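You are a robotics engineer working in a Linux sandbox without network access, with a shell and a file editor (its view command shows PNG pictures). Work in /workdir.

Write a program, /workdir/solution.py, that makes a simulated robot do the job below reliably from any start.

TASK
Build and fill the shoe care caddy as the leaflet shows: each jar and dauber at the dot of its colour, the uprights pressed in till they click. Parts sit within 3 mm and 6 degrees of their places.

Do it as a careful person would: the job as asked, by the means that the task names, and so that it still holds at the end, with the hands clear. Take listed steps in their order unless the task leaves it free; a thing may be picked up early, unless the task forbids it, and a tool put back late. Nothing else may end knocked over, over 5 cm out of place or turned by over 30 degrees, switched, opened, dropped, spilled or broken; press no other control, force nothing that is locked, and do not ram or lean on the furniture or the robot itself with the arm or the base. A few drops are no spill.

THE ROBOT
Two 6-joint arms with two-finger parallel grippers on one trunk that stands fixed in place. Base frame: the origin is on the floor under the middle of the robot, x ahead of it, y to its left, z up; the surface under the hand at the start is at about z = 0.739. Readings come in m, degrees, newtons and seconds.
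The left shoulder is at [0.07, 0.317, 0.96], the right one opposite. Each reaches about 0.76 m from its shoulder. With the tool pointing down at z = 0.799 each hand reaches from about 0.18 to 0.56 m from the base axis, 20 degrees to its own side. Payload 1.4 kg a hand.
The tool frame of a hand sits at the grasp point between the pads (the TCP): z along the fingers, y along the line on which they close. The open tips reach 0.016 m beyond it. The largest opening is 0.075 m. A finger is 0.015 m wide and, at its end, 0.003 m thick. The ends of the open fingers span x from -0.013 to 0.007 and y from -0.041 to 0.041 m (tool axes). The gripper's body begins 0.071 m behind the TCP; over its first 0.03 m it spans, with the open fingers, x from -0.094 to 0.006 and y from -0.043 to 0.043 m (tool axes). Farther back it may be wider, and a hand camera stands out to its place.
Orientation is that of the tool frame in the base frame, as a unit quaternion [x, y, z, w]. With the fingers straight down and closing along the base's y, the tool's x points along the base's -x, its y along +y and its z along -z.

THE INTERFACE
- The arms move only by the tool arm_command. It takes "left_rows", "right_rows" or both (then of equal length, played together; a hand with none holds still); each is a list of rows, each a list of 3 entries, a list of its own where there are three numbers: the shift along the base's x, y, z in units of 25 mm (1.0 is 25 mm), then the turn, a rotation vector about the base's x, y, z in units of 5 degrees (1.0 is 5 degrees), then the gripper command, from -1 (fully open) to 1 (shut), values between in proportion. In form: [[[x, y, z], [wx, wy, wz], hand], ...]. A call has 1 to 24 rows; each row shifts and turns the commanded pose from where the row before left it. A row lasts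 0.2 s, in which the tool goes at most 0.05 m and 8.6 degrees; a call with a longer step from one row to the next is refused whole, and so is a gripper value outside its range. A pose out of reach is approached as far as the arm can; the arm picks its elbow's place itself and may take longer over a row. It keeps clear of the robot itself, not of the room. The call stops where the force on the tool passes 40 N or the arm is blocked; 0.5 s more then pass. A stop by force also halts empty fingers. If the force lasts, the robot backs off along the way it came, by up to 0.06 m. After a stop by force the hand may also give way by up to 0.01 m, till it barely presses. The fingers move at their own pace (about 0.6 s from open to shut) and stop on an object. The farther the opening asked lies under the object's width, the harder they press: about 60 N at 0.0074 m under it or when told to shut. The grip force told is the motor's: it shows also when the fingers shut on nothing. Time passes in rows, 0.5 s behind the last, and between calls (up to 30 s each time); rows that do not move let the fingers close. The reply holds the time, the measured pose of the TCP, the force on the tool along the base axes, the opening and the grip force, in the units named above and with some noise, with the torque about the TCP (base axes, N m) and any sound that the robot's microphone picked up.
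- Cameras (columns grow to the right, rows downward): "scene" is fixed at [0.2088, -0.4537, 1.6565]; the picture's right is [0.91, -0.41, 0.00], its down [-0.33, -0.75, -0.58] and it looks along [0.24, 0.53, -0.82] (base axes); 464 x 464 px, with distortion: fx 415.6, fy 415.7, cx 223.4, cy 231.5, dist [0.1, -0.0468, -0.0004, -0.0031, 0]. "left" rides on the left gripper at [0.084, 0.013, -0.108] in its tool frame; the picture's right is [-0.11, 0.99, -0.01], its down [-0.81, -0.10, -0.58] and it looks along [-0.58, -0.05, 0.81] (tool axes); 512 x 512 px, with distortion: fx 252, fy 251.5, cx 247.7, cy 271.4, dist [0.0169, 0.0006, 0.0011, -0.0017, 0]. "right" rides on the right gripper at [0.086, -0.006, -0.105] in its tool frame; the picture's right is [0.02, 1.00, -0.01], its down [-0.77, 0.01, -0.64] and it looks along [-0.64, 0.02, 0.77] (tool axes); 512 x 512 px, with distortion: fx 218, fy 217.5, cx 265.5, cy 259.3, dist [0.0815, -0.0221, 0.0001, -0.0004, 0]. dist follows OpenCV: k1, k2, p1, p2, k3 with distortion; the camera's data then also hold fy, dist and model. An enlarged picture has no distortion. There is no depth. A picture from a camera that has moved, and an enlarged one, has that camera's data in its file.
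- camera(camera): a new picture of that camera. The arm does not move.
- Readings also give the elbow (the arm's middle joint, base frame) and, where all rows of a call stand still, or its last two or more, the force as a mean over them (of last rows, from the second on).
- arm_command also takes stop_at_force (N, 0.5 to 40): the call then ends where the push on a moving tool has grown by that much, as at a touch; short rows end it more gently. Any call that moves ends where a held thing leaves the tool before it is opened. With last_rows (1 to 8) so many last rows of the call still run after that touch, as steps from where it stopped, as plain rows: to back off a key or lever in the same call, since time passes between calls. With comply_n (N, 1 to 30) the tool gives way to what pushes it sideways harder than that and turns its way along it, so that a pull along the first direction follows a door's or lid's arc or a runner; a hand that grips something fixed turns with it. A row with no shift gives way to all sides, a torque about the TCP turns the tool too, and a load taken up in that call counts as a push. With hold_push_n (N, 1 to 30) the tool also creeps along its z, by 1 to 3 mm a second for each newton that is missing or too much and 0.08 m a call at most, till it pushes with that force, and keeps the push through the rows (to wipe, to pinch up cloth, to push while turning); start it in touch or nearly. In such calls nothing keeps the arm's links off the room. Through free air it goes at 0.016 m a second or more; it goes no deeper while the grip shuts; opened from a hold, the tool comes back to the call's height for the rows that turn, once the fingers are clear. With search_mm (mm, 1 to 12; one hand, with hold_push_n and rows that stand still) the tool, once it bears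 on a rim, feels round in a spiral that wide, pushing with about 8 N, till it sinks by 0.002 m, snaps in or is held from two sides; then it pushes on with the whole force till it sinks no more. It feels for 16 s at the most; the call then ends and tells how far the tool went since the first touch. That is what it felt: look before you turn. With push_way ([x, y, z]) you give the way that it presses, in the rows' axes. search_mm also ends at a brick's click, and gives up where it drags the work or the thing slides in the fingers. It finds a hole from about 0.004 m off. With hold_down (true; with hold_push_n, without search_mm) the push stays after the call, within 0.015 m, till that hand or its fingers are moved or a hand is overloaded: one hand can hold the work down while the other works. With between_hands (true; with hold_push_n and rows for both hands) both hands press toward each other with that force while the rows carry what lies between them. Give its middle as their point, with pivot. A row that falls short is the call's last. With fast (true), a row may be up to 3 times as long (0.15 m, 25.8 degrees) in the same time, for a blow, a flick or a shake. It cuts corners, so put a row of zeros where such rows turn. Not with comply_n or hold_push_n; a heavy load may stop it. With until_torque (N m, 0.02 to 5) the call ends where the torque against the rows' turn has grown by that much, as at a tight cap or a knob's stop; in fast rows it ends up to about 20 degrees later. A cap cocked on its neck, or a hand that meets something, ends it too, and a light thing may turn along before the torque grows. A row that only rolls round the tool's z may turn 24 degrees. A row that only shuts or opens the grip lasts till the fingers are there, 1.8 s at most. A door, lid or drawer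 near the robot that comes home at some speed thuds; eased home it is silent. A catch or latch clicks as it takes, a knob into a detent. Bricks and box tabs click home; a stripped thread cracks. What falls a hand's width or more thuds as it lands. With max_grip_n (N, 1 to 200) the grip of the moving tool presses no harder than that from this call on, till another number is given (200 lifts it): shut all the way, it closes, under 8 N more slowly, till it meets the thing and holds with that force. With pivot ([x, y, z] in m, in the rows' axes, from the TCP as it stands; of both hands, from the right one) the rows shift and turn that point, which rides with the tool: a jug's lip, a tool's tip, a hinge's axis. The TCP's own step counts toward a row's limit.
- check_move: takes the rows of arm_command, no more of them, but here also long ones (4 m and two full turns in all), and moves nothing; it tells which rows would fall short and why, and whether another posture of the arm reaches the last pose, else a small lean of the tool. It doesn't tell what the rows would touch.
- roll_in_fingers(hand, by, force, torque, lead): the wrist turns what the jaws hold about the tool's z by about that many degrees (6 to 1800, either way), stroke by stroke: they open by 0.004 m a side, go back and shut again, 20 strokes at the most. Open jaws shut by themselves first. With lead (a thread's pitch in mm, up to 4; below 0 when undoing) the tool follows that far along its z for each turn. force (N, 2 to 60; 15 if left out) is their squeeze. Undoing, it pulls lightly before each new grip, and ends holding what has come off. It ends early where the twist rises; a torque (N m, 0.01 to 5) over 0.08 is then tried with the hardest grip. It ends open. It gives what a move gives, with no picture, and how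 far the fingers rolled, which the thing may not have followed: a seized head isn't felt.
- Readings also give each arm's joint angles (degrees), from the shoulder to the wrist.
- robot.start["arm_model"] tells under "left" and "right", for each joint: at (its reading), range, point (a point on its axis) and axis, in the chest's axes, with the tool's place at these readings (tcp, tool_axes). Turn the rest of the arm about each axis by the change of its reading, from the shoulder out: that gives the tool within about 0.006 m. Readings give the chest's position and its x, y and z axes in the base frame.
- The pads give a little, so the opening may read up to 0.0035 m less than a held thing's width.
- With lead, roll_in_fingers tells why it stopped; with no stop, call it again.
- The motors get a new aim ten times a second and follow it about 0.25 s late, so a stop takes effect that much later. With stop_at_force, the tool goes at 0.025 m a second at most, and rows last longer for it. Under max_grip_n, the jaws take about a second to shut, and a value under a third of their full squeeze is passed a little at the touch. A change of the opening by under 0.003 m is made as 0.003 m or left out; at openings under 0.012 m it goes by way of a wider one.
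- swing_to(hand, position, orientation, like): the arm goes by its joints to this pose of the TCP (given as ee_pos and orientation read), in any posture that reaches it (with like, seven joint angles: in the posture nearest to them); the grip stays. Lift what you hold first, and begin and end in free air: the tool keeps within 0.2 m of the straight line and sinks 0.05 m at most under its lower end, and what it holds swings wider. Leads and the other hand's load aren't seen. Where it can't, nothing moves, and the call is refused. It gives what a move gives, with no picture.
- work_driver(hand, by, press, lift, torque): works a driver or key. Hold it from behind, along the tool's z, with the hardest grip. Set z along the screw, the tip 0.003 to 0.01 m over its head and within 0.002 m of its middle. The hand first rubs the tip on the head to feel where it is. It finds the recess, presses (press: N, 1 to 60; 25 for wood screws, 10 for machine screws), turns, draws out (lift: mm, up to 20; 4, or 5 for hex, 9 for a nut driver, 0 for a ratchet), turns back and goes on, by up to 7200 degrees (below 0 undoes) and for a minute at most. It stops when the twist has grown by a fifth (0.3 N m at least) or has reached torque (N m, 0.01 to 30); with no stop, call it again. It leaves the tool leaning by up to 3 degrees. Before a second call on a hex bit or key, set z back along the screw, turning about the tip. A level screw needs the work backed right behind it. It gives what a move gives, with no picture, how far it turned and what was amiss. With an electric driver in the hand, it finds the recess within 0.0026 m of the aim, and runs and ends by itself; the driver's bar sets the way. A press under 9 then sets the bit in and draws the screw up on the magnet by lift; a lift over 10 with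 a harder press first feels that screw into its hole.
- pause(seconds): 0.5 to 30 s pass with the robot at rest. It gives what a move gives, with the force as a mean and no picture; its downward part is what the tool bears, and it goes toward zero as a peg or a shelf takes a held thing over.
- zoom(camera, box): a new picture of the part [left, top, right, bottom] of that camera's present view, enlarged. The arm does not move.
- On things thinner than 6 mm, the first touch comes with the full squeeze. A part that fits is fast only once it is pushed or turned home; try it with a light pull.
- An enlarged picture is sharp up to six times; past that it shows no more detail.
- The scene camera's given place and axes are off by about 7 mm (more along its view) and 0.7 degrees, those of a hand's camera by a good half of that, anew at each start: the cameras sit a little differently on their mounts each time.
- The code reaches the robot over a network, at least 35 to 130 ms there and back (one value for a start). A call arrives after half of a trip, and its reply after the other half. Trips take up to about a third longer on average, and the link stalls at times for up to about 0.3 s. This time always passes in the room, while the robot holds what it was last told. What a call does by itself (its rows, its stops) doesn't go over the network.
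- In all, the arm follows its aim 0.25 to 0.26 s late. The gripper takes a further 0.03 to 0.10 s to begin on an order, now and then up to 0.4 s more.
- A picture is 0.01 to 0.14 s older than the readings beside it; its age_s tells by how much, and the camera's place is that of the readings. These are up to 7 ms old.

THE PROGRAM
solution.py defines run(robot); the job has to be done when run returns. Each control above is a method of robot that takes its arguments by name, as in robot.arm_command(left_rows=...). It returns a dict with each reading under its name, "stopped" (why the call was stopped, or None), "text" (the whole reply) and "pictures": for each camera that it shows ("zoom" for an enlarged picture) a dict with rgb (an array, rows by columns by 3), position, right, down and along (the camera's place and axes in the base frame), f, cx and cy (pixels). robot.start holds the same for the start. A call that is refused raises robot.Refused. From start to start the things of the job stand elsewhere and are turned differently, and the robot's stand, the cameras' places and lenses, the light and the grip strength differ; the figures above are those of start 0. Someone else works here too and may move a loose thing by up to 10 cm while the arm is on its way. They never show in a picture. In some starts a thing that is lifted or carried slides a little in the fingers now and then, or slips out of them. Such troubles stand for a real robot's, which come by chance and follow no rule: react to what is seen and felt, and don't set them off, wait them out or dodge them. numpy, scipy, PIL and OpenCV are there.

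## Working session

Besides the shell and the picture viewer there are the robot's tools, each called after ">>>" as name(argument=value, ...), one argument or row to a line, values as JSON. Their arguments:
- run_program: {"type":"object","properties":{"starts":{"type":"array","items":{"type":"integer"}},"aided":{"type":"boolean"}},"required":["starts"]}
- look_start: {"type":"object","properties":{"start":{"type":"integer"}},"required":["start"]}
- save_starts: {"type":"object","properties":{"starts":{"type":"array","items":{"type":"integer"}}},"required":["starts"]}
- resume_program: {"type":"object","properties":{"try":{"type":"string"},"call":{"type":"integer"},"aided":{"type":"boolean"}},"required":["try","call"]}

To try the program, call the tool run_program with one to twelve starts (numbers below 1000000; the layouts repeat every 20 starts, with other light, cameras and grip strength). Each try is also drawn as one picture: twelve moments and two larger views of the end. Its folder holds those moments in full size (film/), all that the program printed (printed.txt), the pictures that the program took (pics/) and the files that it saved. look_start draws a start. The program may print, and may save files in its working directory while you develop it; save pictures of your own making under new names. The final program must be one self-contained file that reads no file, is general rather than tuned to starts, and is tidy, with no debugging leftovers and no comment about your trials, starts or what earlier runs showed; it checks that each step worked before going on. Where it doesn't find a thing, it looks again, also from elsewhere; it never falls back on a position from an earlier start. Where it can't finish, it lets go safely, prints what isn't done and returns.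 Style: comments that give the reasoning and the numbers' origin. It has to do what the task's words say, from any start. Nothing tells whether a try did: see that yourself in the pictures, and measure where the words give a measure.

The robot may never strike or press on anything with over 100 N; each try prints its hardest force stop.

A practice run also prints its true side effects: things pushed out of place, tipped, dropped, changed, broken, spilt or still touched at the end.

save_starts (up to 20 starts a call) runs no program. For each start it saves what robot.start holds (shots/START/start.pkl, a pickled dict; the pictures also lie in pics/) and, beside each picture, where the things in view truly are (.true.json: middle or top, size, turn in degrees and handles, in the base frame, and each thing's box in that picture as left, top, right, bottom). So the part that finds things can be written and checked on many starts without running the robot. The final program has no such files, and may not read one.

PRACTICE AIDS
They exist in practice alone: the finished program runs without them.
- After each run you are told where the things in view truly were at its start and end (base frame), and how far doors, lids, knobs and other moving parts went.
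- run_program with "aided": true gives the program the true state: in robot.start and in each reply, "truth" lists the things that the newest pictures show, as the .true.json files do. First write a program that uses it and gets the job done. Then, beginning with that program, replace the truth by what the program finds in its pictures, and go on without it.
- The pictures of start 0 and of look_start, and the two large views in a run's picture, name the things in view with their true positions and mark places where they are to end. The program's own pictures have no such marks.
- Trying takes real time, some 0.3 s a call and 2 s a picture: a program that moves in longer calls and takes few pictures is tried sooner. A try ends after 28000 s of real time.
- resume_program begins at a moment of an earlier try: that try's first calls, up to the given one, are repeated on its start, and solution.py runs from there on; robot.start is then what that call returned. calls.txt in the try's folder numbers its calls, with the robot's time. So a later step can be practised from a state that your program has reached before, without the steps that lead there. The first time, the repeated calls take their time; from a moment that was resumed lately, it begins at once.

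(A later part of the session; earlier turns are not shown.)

```bash
cd /workdir && cat src/55_calibrate.py src/60_find.py
```

```text
# ------------------------------------------------------------------------------------------------
# Calibration. The readings are off by degrees, so each hand first looks at the box from many
# postures. That gives the arms' errors, the kit's scale, the table's height and the box's place.
# ------------------------------------------------------------------------------------------------
def tint(rgb):
    """Red and blue against green, as logarithms: shade changes them little."""
    logs = np.log(np.asarray(rgb, np.float32) + 4)
    return logs[..., ::2] - logs[..., 1:2]


def lookouts(room, arm, count=3000):
    """Random postures that keep the hand above everything, with the camera's pose in each."""
    joints = arm.mirrored(RANDOM.uniform((-80, -25, -55, 45, -40, -110),
                                              (75, 45, 25, 84, 40, 110), (count, 6)))
    balls = arm.balls(joints, arm.width)
    joints = joints[(balls[..., Z] - balls[..., 3]).min(1) > room.table + TALLEST + 0.02]
    joints = joints[room.clearance(arm, joints, arm.width) > 20 * MM]
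    return joints, arm.frames(joints)[-1] @ arm.mount


def in_clear_view(arm, cameras, points):
    """Which points each camera pose has in the part of its view that the gripper leaves free."""
    local = apply(inverse(cameras), points)
    across, down = np.moveaxis(local[..., :2] / np.maximum(local[..., 2:], MM), -1, 0)
    edge = 0.43 * arm.picture_size / arm.focal
    return (np.abs(across) < edge) & (down > -edge) & (down < np.minimum(np.abs(across) - 0.2, 0.1))


def go_and_view(room, arm, points, but=(), eyes=(), other=None):
    """Takes a hand to a close and free view of the points, from another side than the given eyes.

    other is a stack of the other arm's balls in the postures that it is about to take; the first
    one is to be seen past.
    """
    target = points.mean(0)
    nearest = 0.19 + length(points - target).max() / 2
    bearing, zenith, roll, up, aside = RANDOM.uniform(
        (0, 20, 0, 15, -25), (360, 65, 360, 38, 25), (30000, 5)).T * DEG
    distance = RANDOM.uniform(nearest, 0.55, len(bearing))
    cameras = (shift(target) @ spin(Z, bearing) @ spin(Y, np.pi - zenith) @ shift(-distance[:, None] * UP)
               @ spin(Z, roll) @ spin(Y, aside) @ spin(X, -up))
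    joints = arm.joints_for(cameras @ inverse(arm.mount))
    rays = unit(cameras[:, :3, 3] - target)
    # Near, slanting, at an angle to the other eyes, and with the wrist not far from straight.
    worth = np.sin(zenith) ** 0.5 / distance / (1 + length(joints[:, 4:] * (0.6, 0.3)) ** 2)
    for eye in eyes:
        worth *= length(np.cross(rays, unit(eye - target)))
    if other is None:
        other = arm.other.balls(arm.other.joints, arm.other.width)[None]
    index = np.flatnonzero(arm.room(joints) > 6 * DEG)
    index = index[room.gap_to_room(arm.balls(joints[index], arm.opening)) > 25 * MM][:600]
    index = index[room.clearance(arm, joints[index], arm.opening, np.vstack(other)) > 22 * MM]
    hiding = room.things(but)
    shown = [np.mean(in_clear_view(arm, camera, points) & in_sight(camera[:3, 3], points, other[0], hiding))
             for camera in cameras[index]]
    room.travel_to_best(arm, joints[index], worth[index] * np.square(shown))


def fit_box(room, view, pose, sigma, tolerance):
    """Fits the camera to the box. Returns the match, the camera in the box's frame, its spread."""
    camera = view.pose
    for _ in range(2):
        link = Link(camera, sigma)
        sights = [Sight(view, room.box.shape, link, [Link(pose, spread(1e-3, 1e-3))])]
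        information = fit(sights, tolerance)
        camera, tolerance = link.pose, 2 * MM
    # The outline of half a box is 400 pixels long at the least, which makes over 120 points.
    quality = match(sights) * (len(sights[0].points) > 120)
    return quality, inverse(pose) @ camera, np.linalg.inv(information)[:6, :6]


def box_guesses(room, view):
    """Poses for the box from the patches of wood colour that are about its size, best first."""
    red, blue = np.moveaxis(tint(view.rgb), -1, 0)
    guesses = []
    # The cameras' colour casts differ, so several limits for "yellow enough" are tried.
    for limit in (0.5, 0.7, 0.9):
        wood = ndimage.binary_opening(ndimage.binary_fill_holes((red - blue > limit) & (red > 0)),
                                      iterations=4)
        for outline in cv2.findContours(wood.astype(np.uint8), cv2.RETR_EXTERNAL,
                                        cv2.CHAIN_APPROX_SIMPLE)[0]:
            points = view.on_level(outline[:, 0], room.table + BOX_HEIGHT / 2 * MM)[:, :2] / MM
            middle, sides, angle = cv2.minAreaRect(points.astype(np.float32))
            misfit = np.abs(np.log((np.sort(sides) + 1) / (BOX_WIDTH + 15, BOX_LENGTH + 15))).sum()
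            if misfit < 0.8 and cv2.contourArea(points.astype(np.float32)) > 0.55 * np.prod(sides):
                turn = spin(Z, (angle + 90 * (sides[0] < sides[1])) * DEG)
                guesses.append((misfit, shift((*np.multiply(middle, MM), room.table)) @ turn))
    return [pose for _, pose in sorted(guesses, key=lambda guess: guess[0])]


def spot_box(room, view):
    """The box's pose as this view has it, or None."""
    for guess in box_guesses(room, view)[:3]:
        for attempt in range(8):
            stray = RANDOM.normal(size=6) * spread((12, 12, 0), (0, 0, 5)) * (attempt > 1)
            start = guess @ spin(Z, np.pi * attempt) @ nudge(stray)
            quality, camera, _ = fit_box(room, view, start, spread(40, 6), 12 * MM)
            if quality > 0.55:
                # The outline fits either way round; the holes and the dots decide.
                about = view.pose @ inverse(camera) @ spin(Z, np.pi)
                rival = fit_box(room, view, about, spread(40, 6), 6 * MM)
                if max(quality, rival[0]) > 0.7:
                    return view.pose @ inverse(camera if quality > rival[0] else rival[1])
    return None


def find_box(room, arm, hint):
    """Looks towards the hint, then at ever wider places round it, till the hand sees the box."""
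    joints, cameras = lookouts(room, arm)
    target = hint
    for attempt in range(14):
        around = circle(target, 0.2)
        downward = unit(cameras[:, :3, 3] - target)[:, Z]
        room.travel_to_best(arm, joints, in_clear_view(arm, cameras, around).mean(1) + downward
                            + RANDOM.uniform(0, 0.1, len(joints)))
        view = arm.zoom(arm.centre, arm.picture_size)
        pose = spot_box(room, view)
        if pose is not None:
            return pose
        guesses = box_guesses(room, view)
        target = (guesses[0][:3, 3] if guesses and attempt % 2 == 0 else
                  hint + RANDOM.uniform(-1, 1, 3) * (0.15, 0.35, 0))
    raise Trouble(f"the {arm.name} hand's camera does not find the box")


def solve_calibration(room, records):
    """Fits the arms' errors and the box to the records. Returns each record's miss in sigmas."""
    count = len(CALIBRATION_SPREAD)

    def misses(values):
        room.box.pose = shift(values[:3]) @ spin(Z, values[3])
        room.scale = values[4]
        for arm, errors in zip(room.arms, values[5:].reshape(2, count)):
            arm.calibration = USUAL_CALIBRATION + errors * CALIBRATION_SPREAD
        rows = []
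        for view, in_box, weights in records:
            # A picture cannot tell a large box from a near one, so the camera's distance scales.
            seen = room.box.pose @ shift((room.scale - 1) * in_box[:3, 3]) @ in_box
            expected = view.arm.true_camera(view.postures[0][1], view.stated_pose)
            rows.append(weights @ twist(inverse(seen) @ expected))
        return np.concatenate([*rows, values[5:], [(room.scale - 1) / 0.05, (values[Z] - 0.739) / 0.01]])

    start = np.r_[room.box.pose[:3, 3], heading(room.box.pose), room.scale,
                  np.ravel([(arm.calibration - USUAL_CALIBRATION) / CALIBRATION_SPREAD for arm in room.arms])]
    left_over = misses(least_squares(misses, start, x_scale="jac", max_nfev=8).x)
    return length(left_over[:6 * len(records)].reshape(-1, 6))


def calibrate(room, views_per_arm=10):
    """Calibrates both arms on the box. Returns the wide views that were taken on the way."""
    records, views = [], []
    room.box = Thing("box", box_shape(1.0))
    for arm in room.arms:
        arm.calibration = USUAL_CALIBRATION
    for arm in room.arms:
        hint = np.array([0.42, 0, room.table]) if room.box.pose is None else room.box.pose[:3, 3]
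        seen = find_box(room, arm, hint)
        if room.box.pose is None:
            room.box.pose = shift((*seen[:2, 3], room.table)) @ spin(Z, heading(seen))
        visited, wanted = [], len(records) + views_per_arm
        while len(records) < wanted:
            if len(visited) > 2 * views_per_arm:
                raise Trouble("the box is not where it was first seen")
            visited.append(arm.joints)
            view = arm.look_at(apply(seen, room.box.shape.corners), 0.02)
            quality, in_box, doubt = fit_box(room, view, seen, spread(30, 5), 10 * MM)
            if quality < 0.65 and (seen := spot_box(room, view)) is not None:
                quality, in_box, doubt = fit_box(room, view, seen, spread(30, 5), 2 * MM)
            if quality > 0.65:
                # Play in the gears, which no calibration takes up, adds to the picture's doubt.
                doubt = doubt + np.diag(spread(0.5, 0.12) ** 2)
                records.append((view, in_box, np.linalg.cholesky(np.linalg.inv(doubt)).T))
                if solve_calibration(room, records).max() > 10:
                    raise Trouble("the views of the box do not agree")
            views += arm.look_round()

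            # Next comes the posture least like those so far, of those that show most of the box.
            joints, cameras = lookouts(room, arm)
            shown = in_clear_view(arm, cameras, room.box.corners).mean(1)
            unlike = length((joints[:, None] - visited) * (1, 1, 1, 1.5, 1.5, 0.6)).min(1)
            near = length(cameras[:, :3, 3] - room.box.middle) < 0.6
            if len(records) < wanted:
                room.travel_to_best(arm, joints, unlike * np.minimum(shown, 0.9) ** 4 * (0.2 + near))
            # The model has the nominal size, so it shows as the true box does from nearer or farther.
            eye = (arm.tool @ arm.mount)[:3, 3]
            seen = shift((eye - room.box.pose[:3, 3]) * (1 - 1 / room.scale)) @ room.box.pose
        room.park(arm)
    room.table = room.box.pose[Z, 3]
    room.box.shape = box_shape(room.scale)
    for view in views:
        view.relocate()
    return views


def survey(room, views, count, centre, radius):
    """Adds wide views of the table round a centre, each of what has been seen least so far."""
    spots = grid(np.arange(0.05, 0.86, 0.04), np.arange(-0.8, 0.81, 0.04), [room.table + 0.02])
    reach = np.minimum(*[length((spots - arm.shoulder)[:, :2]) for arm in room.arms])
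    spots = spots[(length(spots - centre) < radius) & (reach < 0.8)
                  & (room.stand.distance(spots) > 0.04)]

    def detail(arm, cameras):
        rays = cameras[:, None, :3, 3] - spots
        return in_clear_view(arm, cameras, spots) * unit(rays)[..., Z] * (0.4 / length(rays)) ** 2

    def unhidden(cameras):
        return np.array([in_sight(eye, spots, np.zeros((0, 4)), room.things()) for eye in cameras[:, :3, 3]])

    seen, counted = np.zeros(len(spots)), 0
    for arm in room.free_arms():
        room.park(arm.other)
        for _ in range(count):
            for view in views[counted::2]:
                seen += (detail(view.arm, view.pose[None]) * unhidden(view.pose[None]))[0]
            counted = len(views)
            joints, cameras = lookouts(room, arm)
            best = np.argsort(np.sqrt(detail(arm, cameras)) @ np.exp(-seen))[-60:]
            gains = np.sqrt(detail(arm, cameras[best]) * unhidden(cameras[best])) @ np.exp(-seen)
            room.travel_to_best(arm, joints[best], gains)
            views += arm.look_round()
    return views
# ------------------------------------------------------------------------------------------------
# Finding the parts: colour tells where one may be, and its edges prove it and place it.
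# ------------------------------------------------------------------------------------------------
# Typical looks, lit and shaded, taken from pictures: tint (red, blue) and log brightness, each less
# the table's in the same picture, which takes out the light's and the camera's cast.
LOOKS = {"table": [(0, 0, 0), (0, 0, -0.5)],
         "pale": [(0.14, 0.07, 0.2), (0.13, 0.05, -0.3)],
         "black": [(0.12, 0.08, -1.25), (0.13, 0, -2.2)],
         "wood": [(0.33, -0.2, 0.25), (0.42, -0.35, 0), (0.42, -0.42, -0.4), (0.42, -0.48, -0.9)],
         "dark wood": [(0.33, 0, -0.35), (0.42, -0.12, -0.6), (0.35, -0.15, -1.1)],
         "brown": [(0.61, -0.24, -0.3), (0.68, -0.42, -0.45), (0.7, -0.3, -1.1)],
         "red": [(1, 0.1, -0.2), (1.35, 0.25, -0.1), (1.5, 0.25, -0.8)],
         "blue": [(-0.3, 0.5, -0.4)]}
PAINTS = list(LOOKS)
UNSEEN = len(PAINTS)
# The right shape in the right place matches to 0.8 and more, a wrong one to 0.6 at most.
FOUND = 0.7
# Tall things hide others, and a small one could be seen in a piece of a large one.
SEARCH_ORDER = ("upright", "bar", "brush", "jar", "dauber", "long divider", "short divider", "peg")
CELL_PLACES = MAP_ORIGIN + CELL * np.moveaxis(np.indices(MAP_CELLS), 0, -1)


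def learn_table_colour(room, views):
    """Each camera's colour for the table, from a circle round the box, most of which is bare."""
    points = circle(room.box.pose[:3, 3], room.box.shape.radius + 0.02)
    for arm in room.arms:
        colours = np.vstack([view.colours_at(points)[view.shows(points)]
                             for view in views if view.arm is arm])
        arm.table_tint = np.median(tint(colours), 0)
        arm.table_light = np.median(colours.max(1))


def paint_labels(room, view):
    """The nearest of the looks for every second pixel; the robot itself is blanked out."""
    rgb = view.rgb[::2, ::2]
    tints, light = tint(rgb) - view.arm.table_tint, rgb.max(-1) + np.float32(4)
    bare = length(tints) < 0.08
    usual = np.percentile(light[bare], 60) if bare.mean() > 0.05 else view.arm.table_light
    # Shade changes the brightness about five times as much as the tint.
    features = np.dstack([tints, 0.2 * np.log(light / usual)])
    labels = np.argmin([np.min([length(features - np.float32(look) * np.float32((1, 1, 0.2)))
                                for look in looks], 0) for looks in LOOKS.values()], 0).astype(np.uint8)
    coarse = np.arange(3, view.size, 8)
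    blocked = ~in_sight(view.pose[:3, 3], view.on_level(grid(coarse, coarse), room.table + 0.02),
                        view.balls, [room.stand])
    blocked = ndimage.binary_dilation(blocked.reshape(len(coarse), -1).T, iterations=2)
    labels[cv2.resize(blocked.astype(np.uint8), labels.shape) > 0] = UNSEEN
    return labels


class Overview:
    """Views laid over each other on level planes. They agree where a surface lies in the plane."""

    def __init__(self, room, views):
        self.room, self.views = room, list(views)
        for view in views:
            if view.labels is None:
                view.labels = paint_labels(room, view)

    def layer(self, view, height, hiding):
        """The view's labels on the map cells at this height, but for those behind the given things."""
        plane = np.array([(0, CELL, 0, 0), (CELL, 0, 0, 0), (*MAP_ORIGIN, height, 1)]).T
        local = (inverse(view.pose) @ plane)[:3]
        lens = np.array([(view.focal, 0, view.centre[0]), (0, view.focal, view.centre[1]), (0, 0, 2)])
        layer = cv2.warpPerspective(view.labels, lens @ local, MAP_CELLS[::-1], borderValue=UNSEEN,
                                    flags=cv2.INTER_NEAREST | cv2.WARP_INVERSE_MAP)
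        rows, columns = np.ogrid[:MAP_CELLS[0], :MAP_CELLS[1]]
        layer[local[Z, 0] * columns < -local[Z, 1] * rows - local[Z, 2]] = UNSEEN   # behind the camera
        eye = view.pose[:3, 3]
        for corners in (apply(thing.pose, solid) for thing in hiding for solid in thing.shape.solids):
            if height < corners[:, Z].max() < eye[Z] - 0.01:
                stretch = (eye[Z] - height) / (eye[Z] - np.maximum(corners[:, 2:], height))
                fill_cells(layer, eye + stretch * (corners - eye), UNSEEN)
        return layer

    def share(self, paint, height, hiding=(), if_unseen=0):
        """For each map cell, the share of the views that see this paint there at this height."""
        layers = np.array([self.layer(view, height, hiding) for view in self.views])
        return (((layers == PAINTS.index(paint)).sum(0, np.float32) + 0.5 * if_unseen)
                / ((layers != UNSEEN).sum(0, np.float32) + 0.5))

    def guesses(self, part, rest, count):
        """The likeliest poses for a part resting this way, with a score of up to 1 for each."""
        shape = part.shape
        rest = shift(place(rest, shape.middle) * (-1, -1, 0) + self.room.table * UP) @ rest
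        reach = np.arange(-int(shape.radius / CELL) - 6, int(shape.radius / CELL) + 7) * CELL
        plan = grid(reach, reach)

        def inside(height, paint=None):
            points = apply(inverse(rest), np.c_[plan, np.full(len(plan), height)])
            chosen = [paint in (None, each) for each in shape.paints]
            return (shape.distances(points)[:, chosen] < 0).any(1)

        # Cut each piece a little under its top: its paint should fill the cut and end at its rim.
        heights = [apply(rest, solid)[:, Z] for solid in shape.solids]
        cuts = []
        for paint, height in {(paint, round(max(z.max() - 4 * MM, z.mean()), 3))
                              for paint, z in zip(shape.paints, heights) if paint}:
            cut = inside(height, paint)
            if (cut & ~inside(height + 8 * MM)).sum() > 0.25 * cut.sum():
                away = ndimage.distance_transform_edt(~cut.reshape(len(reach), -1)).ravel() * CELL
                share = self.share(part.colour if paint == "cream" else paint, height, self.room.things([part]))
                cuts.append((share, plan[cut], plan[(away > 5 * MM) & (away < 11 * MM)]))

        # Only places that put the largest cut's middle on the right paint are scored.
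        share, cut, _ = max(cuts, key=lambda each: len(each[1]))
        stride = 1 if len(cut) < 400 else 2
        places = CELL_PLACES[::stride, ::stride][ndimage.maximum_filter(share, 3)[::stride, ::stride] > 0.4]
        edges = self.room.table_edges
        places = places[(places @ edges[:, :2].T + edges[:, 2]).max(1) < 0.05]
        alike = len(part.kind.turns) if abs(rest[Z, Z]) > 0.99 else 1
        yaws = np.arange(0, 2 * np.pi / alike, min(4 * MM / shape.radius, 10 * DEG))
        found = []
        for turn in spin(Z, yaws[:1] if alike > 2 else yaws):
            middles = places - turn[:2, :2] @ cut.mean(0)
            scores = np.mean([sign * 2 * plane[cells_at(middles[:, None] + probes[::len(probes) // 40 + 1]
                                                        @ turn[:2, :2].T)].mean(1)
                              for plane, *both in cuts for sign, probes in zip((1, -1), both)], 0)
            for _ in range(count if len(scores) else 0):
                best = np.argmax(scores)
                found.append((scores[best], shift((*middles[best], 0)) @ turn @ rest))
                scores[length(middles - middles[best]) < 0.02] = 0
        guesses = []
        for score, pose in sorted(found, key=lambda guess: -guess[0]):
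            if score > 0.15 and all(length(place(pose - other, shape.middle)) > 0.02 for _, other in guesses):
                guesses.append((score, pose))
        return guesses[:count]


def best_views(views, points, hiding, count):
    """The views that show the points largest, from sides as different as may be."""
    rays = np.array([view.pose[:3, 3] for view in views]) - points.mean(0)
    worth = np.array([view.shows(points, hiding).mean() ** 2 * view.focal for view in views]) / length(rays)
    chosen = []
    while len(chosen) < count and worth.max() > 0:
        best = np.argmax(worth)
        chosen.append(views[best])
        worth *= np.minimum(length(unit(rays) - unit(rays[best])) / 0.4 + 0.05, 1)
        worth[best] = 0
    return chosen


def fit_resting(room, part, views, millimetres, tries):
    """Fits a resting part that is about so far off its pose. Returns the match and the pose.

    From one view, the pose is such that the part lies right for that view's hand, errors and all.
    """
    hiding = room.things(but=[part]) + [room.stand]
    views = best_views(views, apply(part.pose, part.kind.balls[:, :3]), hiding, 5)
    if not views:
        return 0, part.pose
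    # Parts in a rack have a little play, and a round part shows no turn about its own axis.
    loose = 1.5 if part.kind.rack else 0.3
    reach = length((part.corners - part.middle)[:, :2]).max()
    yaw = 0.1 if len(part.kind.turns) > 2 and abs(part.pose[Z, Z]) > 0.9 else millimetres * MM / reach / DEG
    link = Link(part.pose, spread((millimetres, millimetres, loose), (loose, loose, yaw)), shift(part.middle))
    cameras = [Link(view.pose, CAMERA_SPREAD) for view in views]

    def fit_once(tolerance):
        sights = [Sight(view, part.shape, camera, [link], hiding, room.table + part.kind.rack * part.racked + MM)
                  for view, camera in zip(views, cameras)]
        fit(sights, tolerance, 0.5 * MM)
        return match(sights)

    best_of(tries, link, [link, *cameras], lambda: fit_once(max(3, millimetres / 2) * MM))
    return fit_once(MM), (views[0].pose @ inverse(cameras[0].pose) @ link.pose if len(views) == 1 else link.pose)


def find_walls(room, overview):
    """Walls stand at the table's edges, so the arms keep above the table and the robot's stand."""
    # A wall may look green in spots; only wide patches that most views agree on count as table.
    patches, _ = ndimage.label(ndimage.binary_opening(overview.share("table", room.table, room.things(), room.bare) > 0.6,
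                                                      iterations=5))
    sure = (patches > 0) & (np.bincount(patches.ravel())[patches] * CELL ** 2 > 0.01)
    top = np.vstack([CELL_PLACES[sure], *[circle(thing.middle, 0.06)[:, :2] for thing in room.things()]])
    room.table_edges = ConvexHull(top).equations
    room.walls = ConvexHull(np.vstack([top, FREE_AT_FIRST])).equations


def footprints(things, margin):
    """The map cells that lie under these things or within the margin of them."""
    outside = np.ones(MAP_CELLS, np.uint8)
    for thing in things:
        fill_cells(outside, thing.corners, 0)
    return cv2.distanceTransform(outside, cv2.DIST_L2, 5) <= margin / CELL


def map_clutter(room, overview):
    """Whatever is neither bare table nor a part of the kit is in the way."""
    racked = [part for part in room.things() if part.racked and part.kind.rack]
    bare = ndimage.binary_opening(overview.share("table", room.table, room.things(), room.bare) > 0.2, iterations=2)
    bare = ndimage.binary_closing(bare | footprints(room.things(racked), 15 * MM), iterations=3)
    # No view reaches the table right behind a part; a patch that ends there is taken to be bare.
    patches, _ = ndimage.label(~bare)
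    beyond = ~footprints(room.things(racked), 0.07) | footprints(racked, 0)
    room.bare = bare | ~np.isin(patches, patches[beyond])
    # Heights are not seen. Rods and boards lie under 35 mm; a wide patch may be the standing leaflet.
    heights = np.minimum(35 * MM + ndimage.distance_transform_edt(~room.bare) * CELL, TALLEST)
    for part in sorted(racked, key=lambda part: part.kind.rack):
        room.racks[footprints([part], 45 * MM)] = part.kind.rack
    room.clutter = ndimage.maximum_filter(np.where(room.racks, room.racks, heights) * ~room.bare, 5)


def close_views(room, part, count=2):
    """Enlarged views of a part from different sides."""
    arm = min(room.free_arms(), key=lambda arm: length(part.middle - arm.shoulder))
    room.park(arm.other)
    points, views = apply(part.pose, part.kind.balls[:, :3]), []
    for _ in range(count):
        go_and_view(room, arm, points, [part], [view.pose[:3, 3] for view in views])
        views.append(arm.look_at(points, 0.03))
    return views


def slot_evidence(room, part, views):
    """Above zero if a short divider's slot shows at the end where its pose has it, else below.

    Through the slot one sees the rack or the table, unlike the wood on both sides of it.
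    """
    evidence = 0.0
    for view in views:
        face = np.sign(place(inverse(part.pose), view.pose[:3, 3])[X]) * DIVIDER_THICKNESS / 2
        spots = grid([face], SHORT_SLOT_Y + np.array([-5.8, -1.7, 0, 1.7, 5.8]), (11.5, 12.3, 13.1))
        ends = [apply(part.pose, spots * (1, end, 1) * room.scale * MM) for end in (1, -1)]
        if view.shows(np.vstack(ends), room.things([part])).all():
            for sign, points in zip((1, -1), ends):
                colours = np.log(view.colours_at(points) + 8).reshape(5, 3, 3).mean(1)
                evidence += sign * length(colours[1:4, None] - colours[[0, 4]]).min(1).mean()
    return evidence


def look_closely(room, part, millimetres, other_views=()):
    """Whether the part rests within about that distance of its pose, which is then corrected."""
    views = close_views(room, part)
    edges, pose = fit_resting(room, part, [*views, *other_views], millimetres, 2 * millimetres)
    print("CLOSE", part.name, round(edges, 2), (difference(part.pose, pose) / spread(1, 1)).round()[[0, 1, 5]])
    if edges > FOUND:
        part.pose = pose
        if part.kind.name == "short divider" and not part.done and slot_evidence(room, part, views) < 0:
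            part.pose = pose @ spin(Z, np.pi)
    return edges > FOUND


def find_part(room, overview, part, rests):
    """Whether a close look bears out one of the places that the overview suggests for the part."""
    candidates = []
    for rest in rests:
        part.racked = rest is part.kind.rests[0]
        for colour, part.pose in overview.guesses(part, rest, 4):
            edges, pose = fit_resting(room, part, overview.views, 3, 3)
            # The kit is laid out round its box; far things are more likely to be something else.
            candidates.append((colour + edges - 0.5 * length(part.middle - room.box.middle), pose, part.racked))
    for _, part.pose, part.racked in sorted(candidates, key=lambda candidate: -candidate[0])[:3]:
        with contextlib.suppress(Trouble):
            if look_closely(room, part, 3, overview.views):
                return True
    return False


def is_there(room, overview, part):
    edges, pose = fit_resting(room, part, overview.views, 3, 3)
    if edges > FOUND:
        part.pose = pose
    return edges > FOUND or look_closely(room, part, 6)


def take_stock(room, views):
    """Checks where everything is, finds what is not there, and maps the free table."""
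    overview, box_pose = Overview(room, views), room.box.pose
    find_walls(room, overview)
    if not (is_there(room, overview, room.box) or find_part(room, overview, room.box, room.box.kind.rests)):
        room.box.pose = box_pose
        raise Trouble("the box is not to be found")
    for part in room.things(but=[room.box]):
        if not is_there(room, overview, part):
            part.box, part.pose, part.done = None, None, False
    for rests in (slice(1), slice(None)):       # first as they were laid out, then fallen over too
        for part in sorted(room.parts, key=lambda part: SEARCH_ORDER.index(part.kind.name)):
            if part.pose is None and not find_part(room, overview, part, part.kind.rests[rests]):
                part.pose = None
    find_walls(room, overview)
    map_clutter(room, overview)
```

```bash
cd /workdir && cat src/65_plan.py src/70_handle.py
```

```text
# ------------------------------------------------------------------------------------------------
# Planning: which hand takes a part, and how. Costs have no unit; 1 is about what a tool that leans
# by 45 degrees costs, and what cannot be done costs infinity.
# ------------------------------------------------------------------------------------------------
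BACKED_OFF = shift(-45 * MM * UP)           # along the tool, before a grip and after it
LIFT = 45 * MM * UP                         # clears the deepest rack with room to spare
HOVER = 20 * MM                             # over its seat, where a carried part arrives
TAKING_GAP, LEAVING_GAP = 7 * MM, 3 * MM    # between each open jaw and the part
REGRIP_COST = 3.0

Leg = collections.namedtuple("Leg", "arm grip start end")


def opening_for(grips, gap):
    return np.minimum(grips["width"] + 2 * gap * (grips["width"] > 0), WIDEST)


def posture_costs(room, arm, tools, openings, but=None):
    """What it costs to pass through all the tool poses along the first axis.

    Obstacles count only if a list of those things that do not count is given.
    """
    joints = arm.joints_for(tools)
    spare = arm.room(joints).min(0)
    lean = np.arccos(np.clip(-tools[0, ..., Z, Z], -1, 1))
    costs = np.where(spare > 2 * DEG, 6 * DEG / np.maximum(spare, DEG) + (lean / (45 * DEG)) ** 2, np.inf)
    within = np.isfinite(costs)
    if but is not None and within.any():
        parked = arm.other.balls(arm.other.mirrored(PARKED), 0)[FINGER_COUNT:]
        openings = np.broadcast_to(openings, joints.shape[:-1])
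        gaps = room.clearance(arm, joints[:, within], openings[:, within], parked, but).min(0)
        costs[within] += np.where(gaps > MM, 4 * MM / np.maximum(gaps, MM), np.inf)
    return costs


class Stop:
    """A pose at which a part is taken or left, with the cost of that for each arm and each grip."""

    def __init__(self, room, part, grips, pose, lift, gap, but=None):
        self.poses = pose @ part.kind.turns
        tools = self.poses[:, None] @ grips["pose"]
        tools = np.stack([tools, shift(lift) @ tools, tools, tools @ BACKED_OFF])
        openings = np.array([opening_for(grips, each) for each in (0, 0, gap, gap)])[:, None]
        costs = np.array([posture_costs(room, arm, tools, openings, but) for arm in room.arms])
        self.costs, self.best_turn = costs.min(1), costs.argmin(1)

    def pose_for(self, choice):
        """Of the poses that look alike, the one that suits this arm and grip best."""
        return self.poses[self.best_turn[choice]]


def way_out(room, part, pose):
    """The step that frees a part: back the way it came if it is in its seat, else up."""
    seat = room.box.pose @ part.goal
    return seat[:3, :3] @ LIFT if length(pose[:3, 3] - seat[:3, 3]) < part.kind.entry + 5 * MM else LIFT


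def seat_stop(room, part, grips, box_pose, but=None):
    seat = box_pose @ part.goal
    return Stop(room, part, grips, seat, seat[:3, Z] * (part.kind.entry + HOVER), LEAVING_GAP, but)


def present_grip(arm):
    return np.array([(inverse(arm.held.in_hand), arm.width, 0)], GRIP)


def grip_costs(room, part, grips):
    """The grips' own costs for each arm; the hand's body and camera must keep off the part."""
    own = [Thing(part.name, part.shape, np.eye(4))]
    gaps = np.array([gap_to_things(carry_balls(grips["pose"], arm.hand_balls(0)[FINGER_COUNT:]), own)
                     for arm in room.arms])
    return np.where(gaps > 4 * MM, grips["cost"], np.inf)


def cheapest(costs):
    return np.unravel_index(np.argmin(costs), costs.shape)


def free_space(room, but):
    """For each map cell, how far it is from the nearest thing, clutter or edge of the table."""
    return ndimage.distance_transform_edt(room.bare & ~footprints(room.things(but) + [room.stand], 0)) * CELL


def space_round(space, part, poses):
    return space[cells_at(apply(poses, part.kind.balls[:, :3]))].min(-1)


def free_poses(room, part, rest, margin):
    """Random poses on the table between the arms that leave this margin round the part."""
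    x, y, yaw = RANDOM.uniform((0.18, -0.45, -np.pi), (0.6, 0.45, np.pi), (12000, 3)).T
    centred = shift(place(rest, part.shape.middle) * (-1, -1, 0)) @ rest
    poses = shift(np.c_[x, y, np.full(len(x), room.table)]) @ spin(Z, yaw) @ centred
    return poses[space_round(free_space(room, [part]), part, poses) > margin]


def plan_carry(room, part, holder=None, but=()):
    """The cost of getting a part into its seat, and the first leg of the way.

    The leg ends at the seat (None) if one grip does it all. Else it ends on the table, where the
    part can be taken anew, by either hand.
    """
    grips, but = part.kind.grips, [part, *but]
    if holder:
        grips = np.append(grips, present_grip(holder))
    own = grip_costs(room, part, grips)
    if holder:
        own[:, -1] = np.inf
        taking = np.full(own.shape, np.inf)
        taking[room.arms.index(holder), -1] = 0
    else:
        start = Stop(room, part, grips, part.pose, way_out(room, part, part.pose), TAKING_GAP, but)
        taking = start.costs + own
    seating = seat_stop(room, part, grips, room.box.pose, but).costs
    options = [(taking + seating, None)]
    if np.isfinite(taking.min()) and (taking + seating).min() > taking.min() + seating.min() + REGRIP_COST:
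        spots = [Stop(room, part, grips, pose, LIFT, TAKING_GAP, but)
                 for pose in free_poses(room, part, part.kind.on_table[0], 25 * MM)[:80]]
        # Work back from the seat: first with one stop on the table, then with two.
        for _ in range(2):
            onward = [spot.costs + REGRIP_COST + (spot.costs + own + seating).min() for spot in spots]
            seating = np.min([seating, *onward], 0)
        options += [(taking + costs, spot) for costs, spot in zip(onward, spots)]
    costs, spot = min(options, key=lambda option: option[0].min())
    choice = cheapest(costs)
    return costs[choice], Leg(room.arms[choice[0]], grips[choice[1]],
                              None if holder else start.pose_for(choice), spot and spot.pose_for(choice))


def slide_path(start, end):
    """Poses along a straight slide on the table, no more than 10 mm and 4 degrees apart."""
    change = difference(start, end)
    shares = np.linspace(0, 1, int(max(length(change[:2]) / 0.01, abs(change[5]) / (4 * DEG))) + 2)
    return (shift(start[:3, 3] + shares[:, None] * change[:3] * (1, 1, 0)) @ spin(Z, shares * change[5])
            @ shift(-start[:3, 3]) @ start)


def lane_is_free(space, part, start, end):
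    """The lane has to be 10 mm wider than the part, or no tighter than where it starts."""
    margins = space_round(space, part, slide_path(start, end))
    return margins.min() > np.clip(margins[0] - 2 * CELL, 0, 10 * MM)


def slide_leg(room, part, start, end, but=()):
    """The cost of a slide with the best arm and hold for it, and that leg."""
    holds = np.tile(part.kind.holds, len(part.kind.turns))
    holds["pose"] = (part.kind.turns[:, None] @ part.kind.holds["pose"]).reshape(-1, 4, 4)
    path = slide_path(start, end)
    tools = path[np.linspace(0, len(path) - 1, 6).astype(int), None] @ holds["pose"]
    tools = np.vstack([tools, tools[[0, -1]] @ BACKED_OFF])
    costs = grip_costs(room, part, holds) + [
        posture_costs(room, arm, tools, opening_for(holds, TAKING_GAP), [part, *but]) for arm in room.arms]
    choice = cheapest(costs)
    return costs[choice], Leg(room.arms[choice[0]], holds[choice[1]], start, end)


def plan_draw(room, part, but=()):
    """The first of one or two slides that bring a far part within easy reach, or None."""
    grips, but = part.kind.grips, [part, *but]
    seating = seat_stop(room, part, grips, room.box.pose, but).costs + grip_costs(room, part, grips)
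    seating = np.minimum(seating, seating.min() + REGRIP_COST)

    def cost_of(way, but=None):
        # The part may fall short by a fifth, and it strays on the way, so each 0.15 m counts as 1.
        end = shift(0.2 * (way[-2] - way[-1])[:3, 3]) @ way[-1]
        return ((Stop(room, part, grips, end, LIFT, TAKING_GAP, but).costs + seating).min()
                + len(way) + length(np.diff(way, axis=0)[:, :3, 3]).sum() / 0.15)

    def onward(way, count):
        steps = RANDOM.uniform(-0.25, (0.03, 0.25, 0), (count, 3)) * (1, 1, 0)
        return [[*way, end] for end in shift(steps[length(steps) > 0.04]) @ way[-1]
                if lane_is_free(space, part, way[-1], end)]

    space, present_cost = free_space(room, but), cost_of([part.pose, part.pose], but)
    straight = onward([part.pose], 300)
    for ways in (straight, (bent for way in straight[:25] for bent in onward(way, 30))):
        for way in sorted(ways, key=cost_of)[:20]:
            if cost_of(way, but) + 2 < present_cost:
                cost, leg = slide_leg(room, part, *way[:2], but)
                if np.isfinite(cost):
                    return leg
    return None


def plan_box_move(room):
    """One or two slides that bring the box to where the parts go in with the least trouble."""
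    box, space = room.box, free_space(room, [room.box])
    takings = {}
    for part in room.parts:
        if part.pose is not None and not part.done:
            costs = Stop(room, part, part.kind.grips, part.pose, LIFT, TAKING_GAP, [part, box]).costs
            # A part that is out of reach now will be drawn near, and can then be taken in any way.
            takings[part] = (np.minimum(costs - costs.min(), REGRIP_COST) if costs.min() < np.inf else 0
                             ) + grip_costs(room, part, part.kind.grips)

    def work(pose):
        return sum(min((costs + seat_stop(room, part, part.kind.grips, pose).costs).min(), 50)
                   for part, costs in takings.items())

    poses = free_poses(room, box, np.eye(4), 15 * MM)
    margins = space_round(space, box, poses)
    roomy = [pose for pose in poses[np.argsort(-margins)[:300]] if lane_is_free(space, box, box.pose, pose)]
    stretch = np.maximum(*[length(poses[:, :3, 3] - arm.shoulder) for arm in room.arms])
    ends = poses[np.argsort(stretch)[:120]]
    costs = np.array([work(end) for end in ends])
    print("BOX", len(poses), work(box.pose), np.sort(costs)[:5].round(1))
    for index in np.argsort(costs)[:np.sum(costs < work(box.pose) - 3)]:
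        for halts in [[], *([pose] for pose in roomy[:60])]:
            way = list(itertools.pairwise([box.pose, *halts, ends[index]]))
            if lane_is_free(space, box, *way[-1]):
                prices, legs = zip(*[slide_leg(room, box, *each) for each in way])
                if max(prices) < 5:
                    return legs
    return []
# ------------------------------------------------------------------------------------------------
# Taking parts, sliding them and putting them down.
# ------------------------------------------------------------------------------------------------
def close_in(room, part, leg):
    """Brings the open hand to the grip, after a last look at the part from just before it."""
    arm, grip, part.pose = leg.arm, leg.grip["pose"], leg.start
    room.park(arm.other)
    arm.opening = opening_for(leg.grip, TAKING_GAP)
    room.travel(arm, arm.joints_for(part.pose @ grip @ BACKED_OFF))
    arm.settle(part.pose @ grip @ BACKED_OFF, 3 * MM)
    edges, pose = fit_resting(room, part, [arm.look_at(part.corners, 0.02)], 2, 4)
    print("LAST LOOK", round(edges, 2), (difference(part.pose, pose) / spread(1, 1)).round(1))
    if edges < 0.6:
        raise Trouble(f"the {part.name} is not where it was")
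    part.pose = pose
    arm.glide(pose @ grip @ shift(-18 * MM * UP))
    arm.settle(pose @ grip @ shift(-10 * MM * UP), 2 * MM)


def grasp(arm, part, grip):
    arm.settle(part.pose @ grip["pose"])
    arm.set_jaws(0)
    print("GRASP", round(arm.width * 1000, 1), round(grip["width"] * 1000, 1))
    # The pads give, so the opening reads up to 3.5 mm short.
    if not max(grip["width"] - 6 * MM, 1.5 * MM) < arm.width < grip["width"] + 4 * MM:
        raise Trouble(f"the jaws closed to {arm.width / MM:.0f} mm, which is not the {part.name}")
    arm.held, part.in_hand = part, inverse(grip["pose"])


def let_go(arm):
    arm.held = None
    arm.set_jaws(max(arm.width + 2 * LEAVING_GAP + 2 * MM, 13 * MM))
    arm.glide(arm.tool @ BACKED_OFF)


def pick_up(room, part, leg):
    close_in(room, part, leg)
    grasp(leg.arm, part, leg.grip)
    part.racked = False
    part.tie_to(None)
    start, lift = leg.arm.tool, way_out(room, part, part.pose)
    # In short stages, each aimed anew, so that the part does not cant in its rack and lift it.
    for share in (0.15, 0.3, 0.55, 1):
        leg.arm.glide(shift(share * lift) @ start, 5 * MM)


def put_down(room, part, leg):
    arm = leg.arm
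    room.park(arm.other)
    room.travel(arm, arm.joints_for(shift(LIFT) @ leg.end @ inverse(part.in_hand)))
    arm.settle(shift(8 * MM * UP) @ leg.end @ inverse(part.in_hand), 1.5 * MM)
    # The part may have slid in the fingers, so it is lowered till the arm stops following.
    free_lead = arm.lead
    for _ in range(12):
        if (arm.lead - free_lead)[Z] > -6 * MM:
            arm.glide(shift(-4 * MM * UP) @ arm.tool, 2 * MM)
    arm.play([advance(arm.stated_tool, free_lead)])
    part.pose = leg.end
    let_go(arm)


def set_aside(room, arm):
    """Lays what the hand holds on a free spot, in whichever way suits the grip."""
    part, grip, choice = arm.held, present_grip(arm), (room.arms.index(arm), 0)
    spots = [Stop(room, part, grip, pose, LIFT, TAKING_GAP, [part])
             for rest in part.kind.on_table for pose in free_poses(room, part, rest, 25 * MM)[:40]]
    spot = min(spots, key=lambda spot: spot.costs[choice], default=None)
    if spot is None or np.isinf(spot.costs[choice]):
        raise Trouble(f"there is no place to lay the {part.name}")
    put_down(room, part, Leg(arm, grip[0], None, spot.pose_for(choice)))


def back_away(room, arm):
    """Gets a hand clear after a step has failed, and notes if it has lost its part."""
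    if arm.held and arm.width < 1.5 * MM:
        arm.held.pose, arm.held = None, None
    if room.route_clearance(arm, arm.joints) < 8 * MM or (arm.opening == 0 and not arm.held):
        if arm.held:
            arm.glide(shift(way_out(room, arm.held, arm.tool @ arm.held.in_hand)) @ arm.tool)
        else:
            let_go(arm)


def slide(room, part, leg):
    arm, hold = leg.arm, leg.grip["pose"]
    close_in(room, part, leg)
    if leg.grip["width"]:
        grasp(arm, part, leg.grip)
        path = slide_path(part.pose, leg.end)
        for pose in [*path[::4], path[-1], path[-1]]:
            arm.glide(shift(2 * MM * UP) @ pose @ hold)
        arm.glide(shift(-2 * MM * UP) @ arm.tool)
        let_go(arm)
    else:
        arm.settle(part.pose @ hold, 1.5 * MM)
        # 8 N is well over the joints' friction; about half of that is then needed to draw.
        down, along = -8 * UP, 3 * unit(difference(part.pose, leg.end)[:3])
        postures = arm.joints_for(slide_path(part.pose, leg.end) @ hold)
        arm.play([*(arm.pressing(postures[0], share * down) for share in (0.3, 0.6, 1, 1)),
                  *(arm.pressing(joints, down + along) for joints in postures),
                  *(arm.pressing(postures[-1], share * down) for share in (1, 1, 0.5, 0))])
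        arm.glide(shift(30 * MM * UP) @ arm.tool)
    part.pose = leg.end
```

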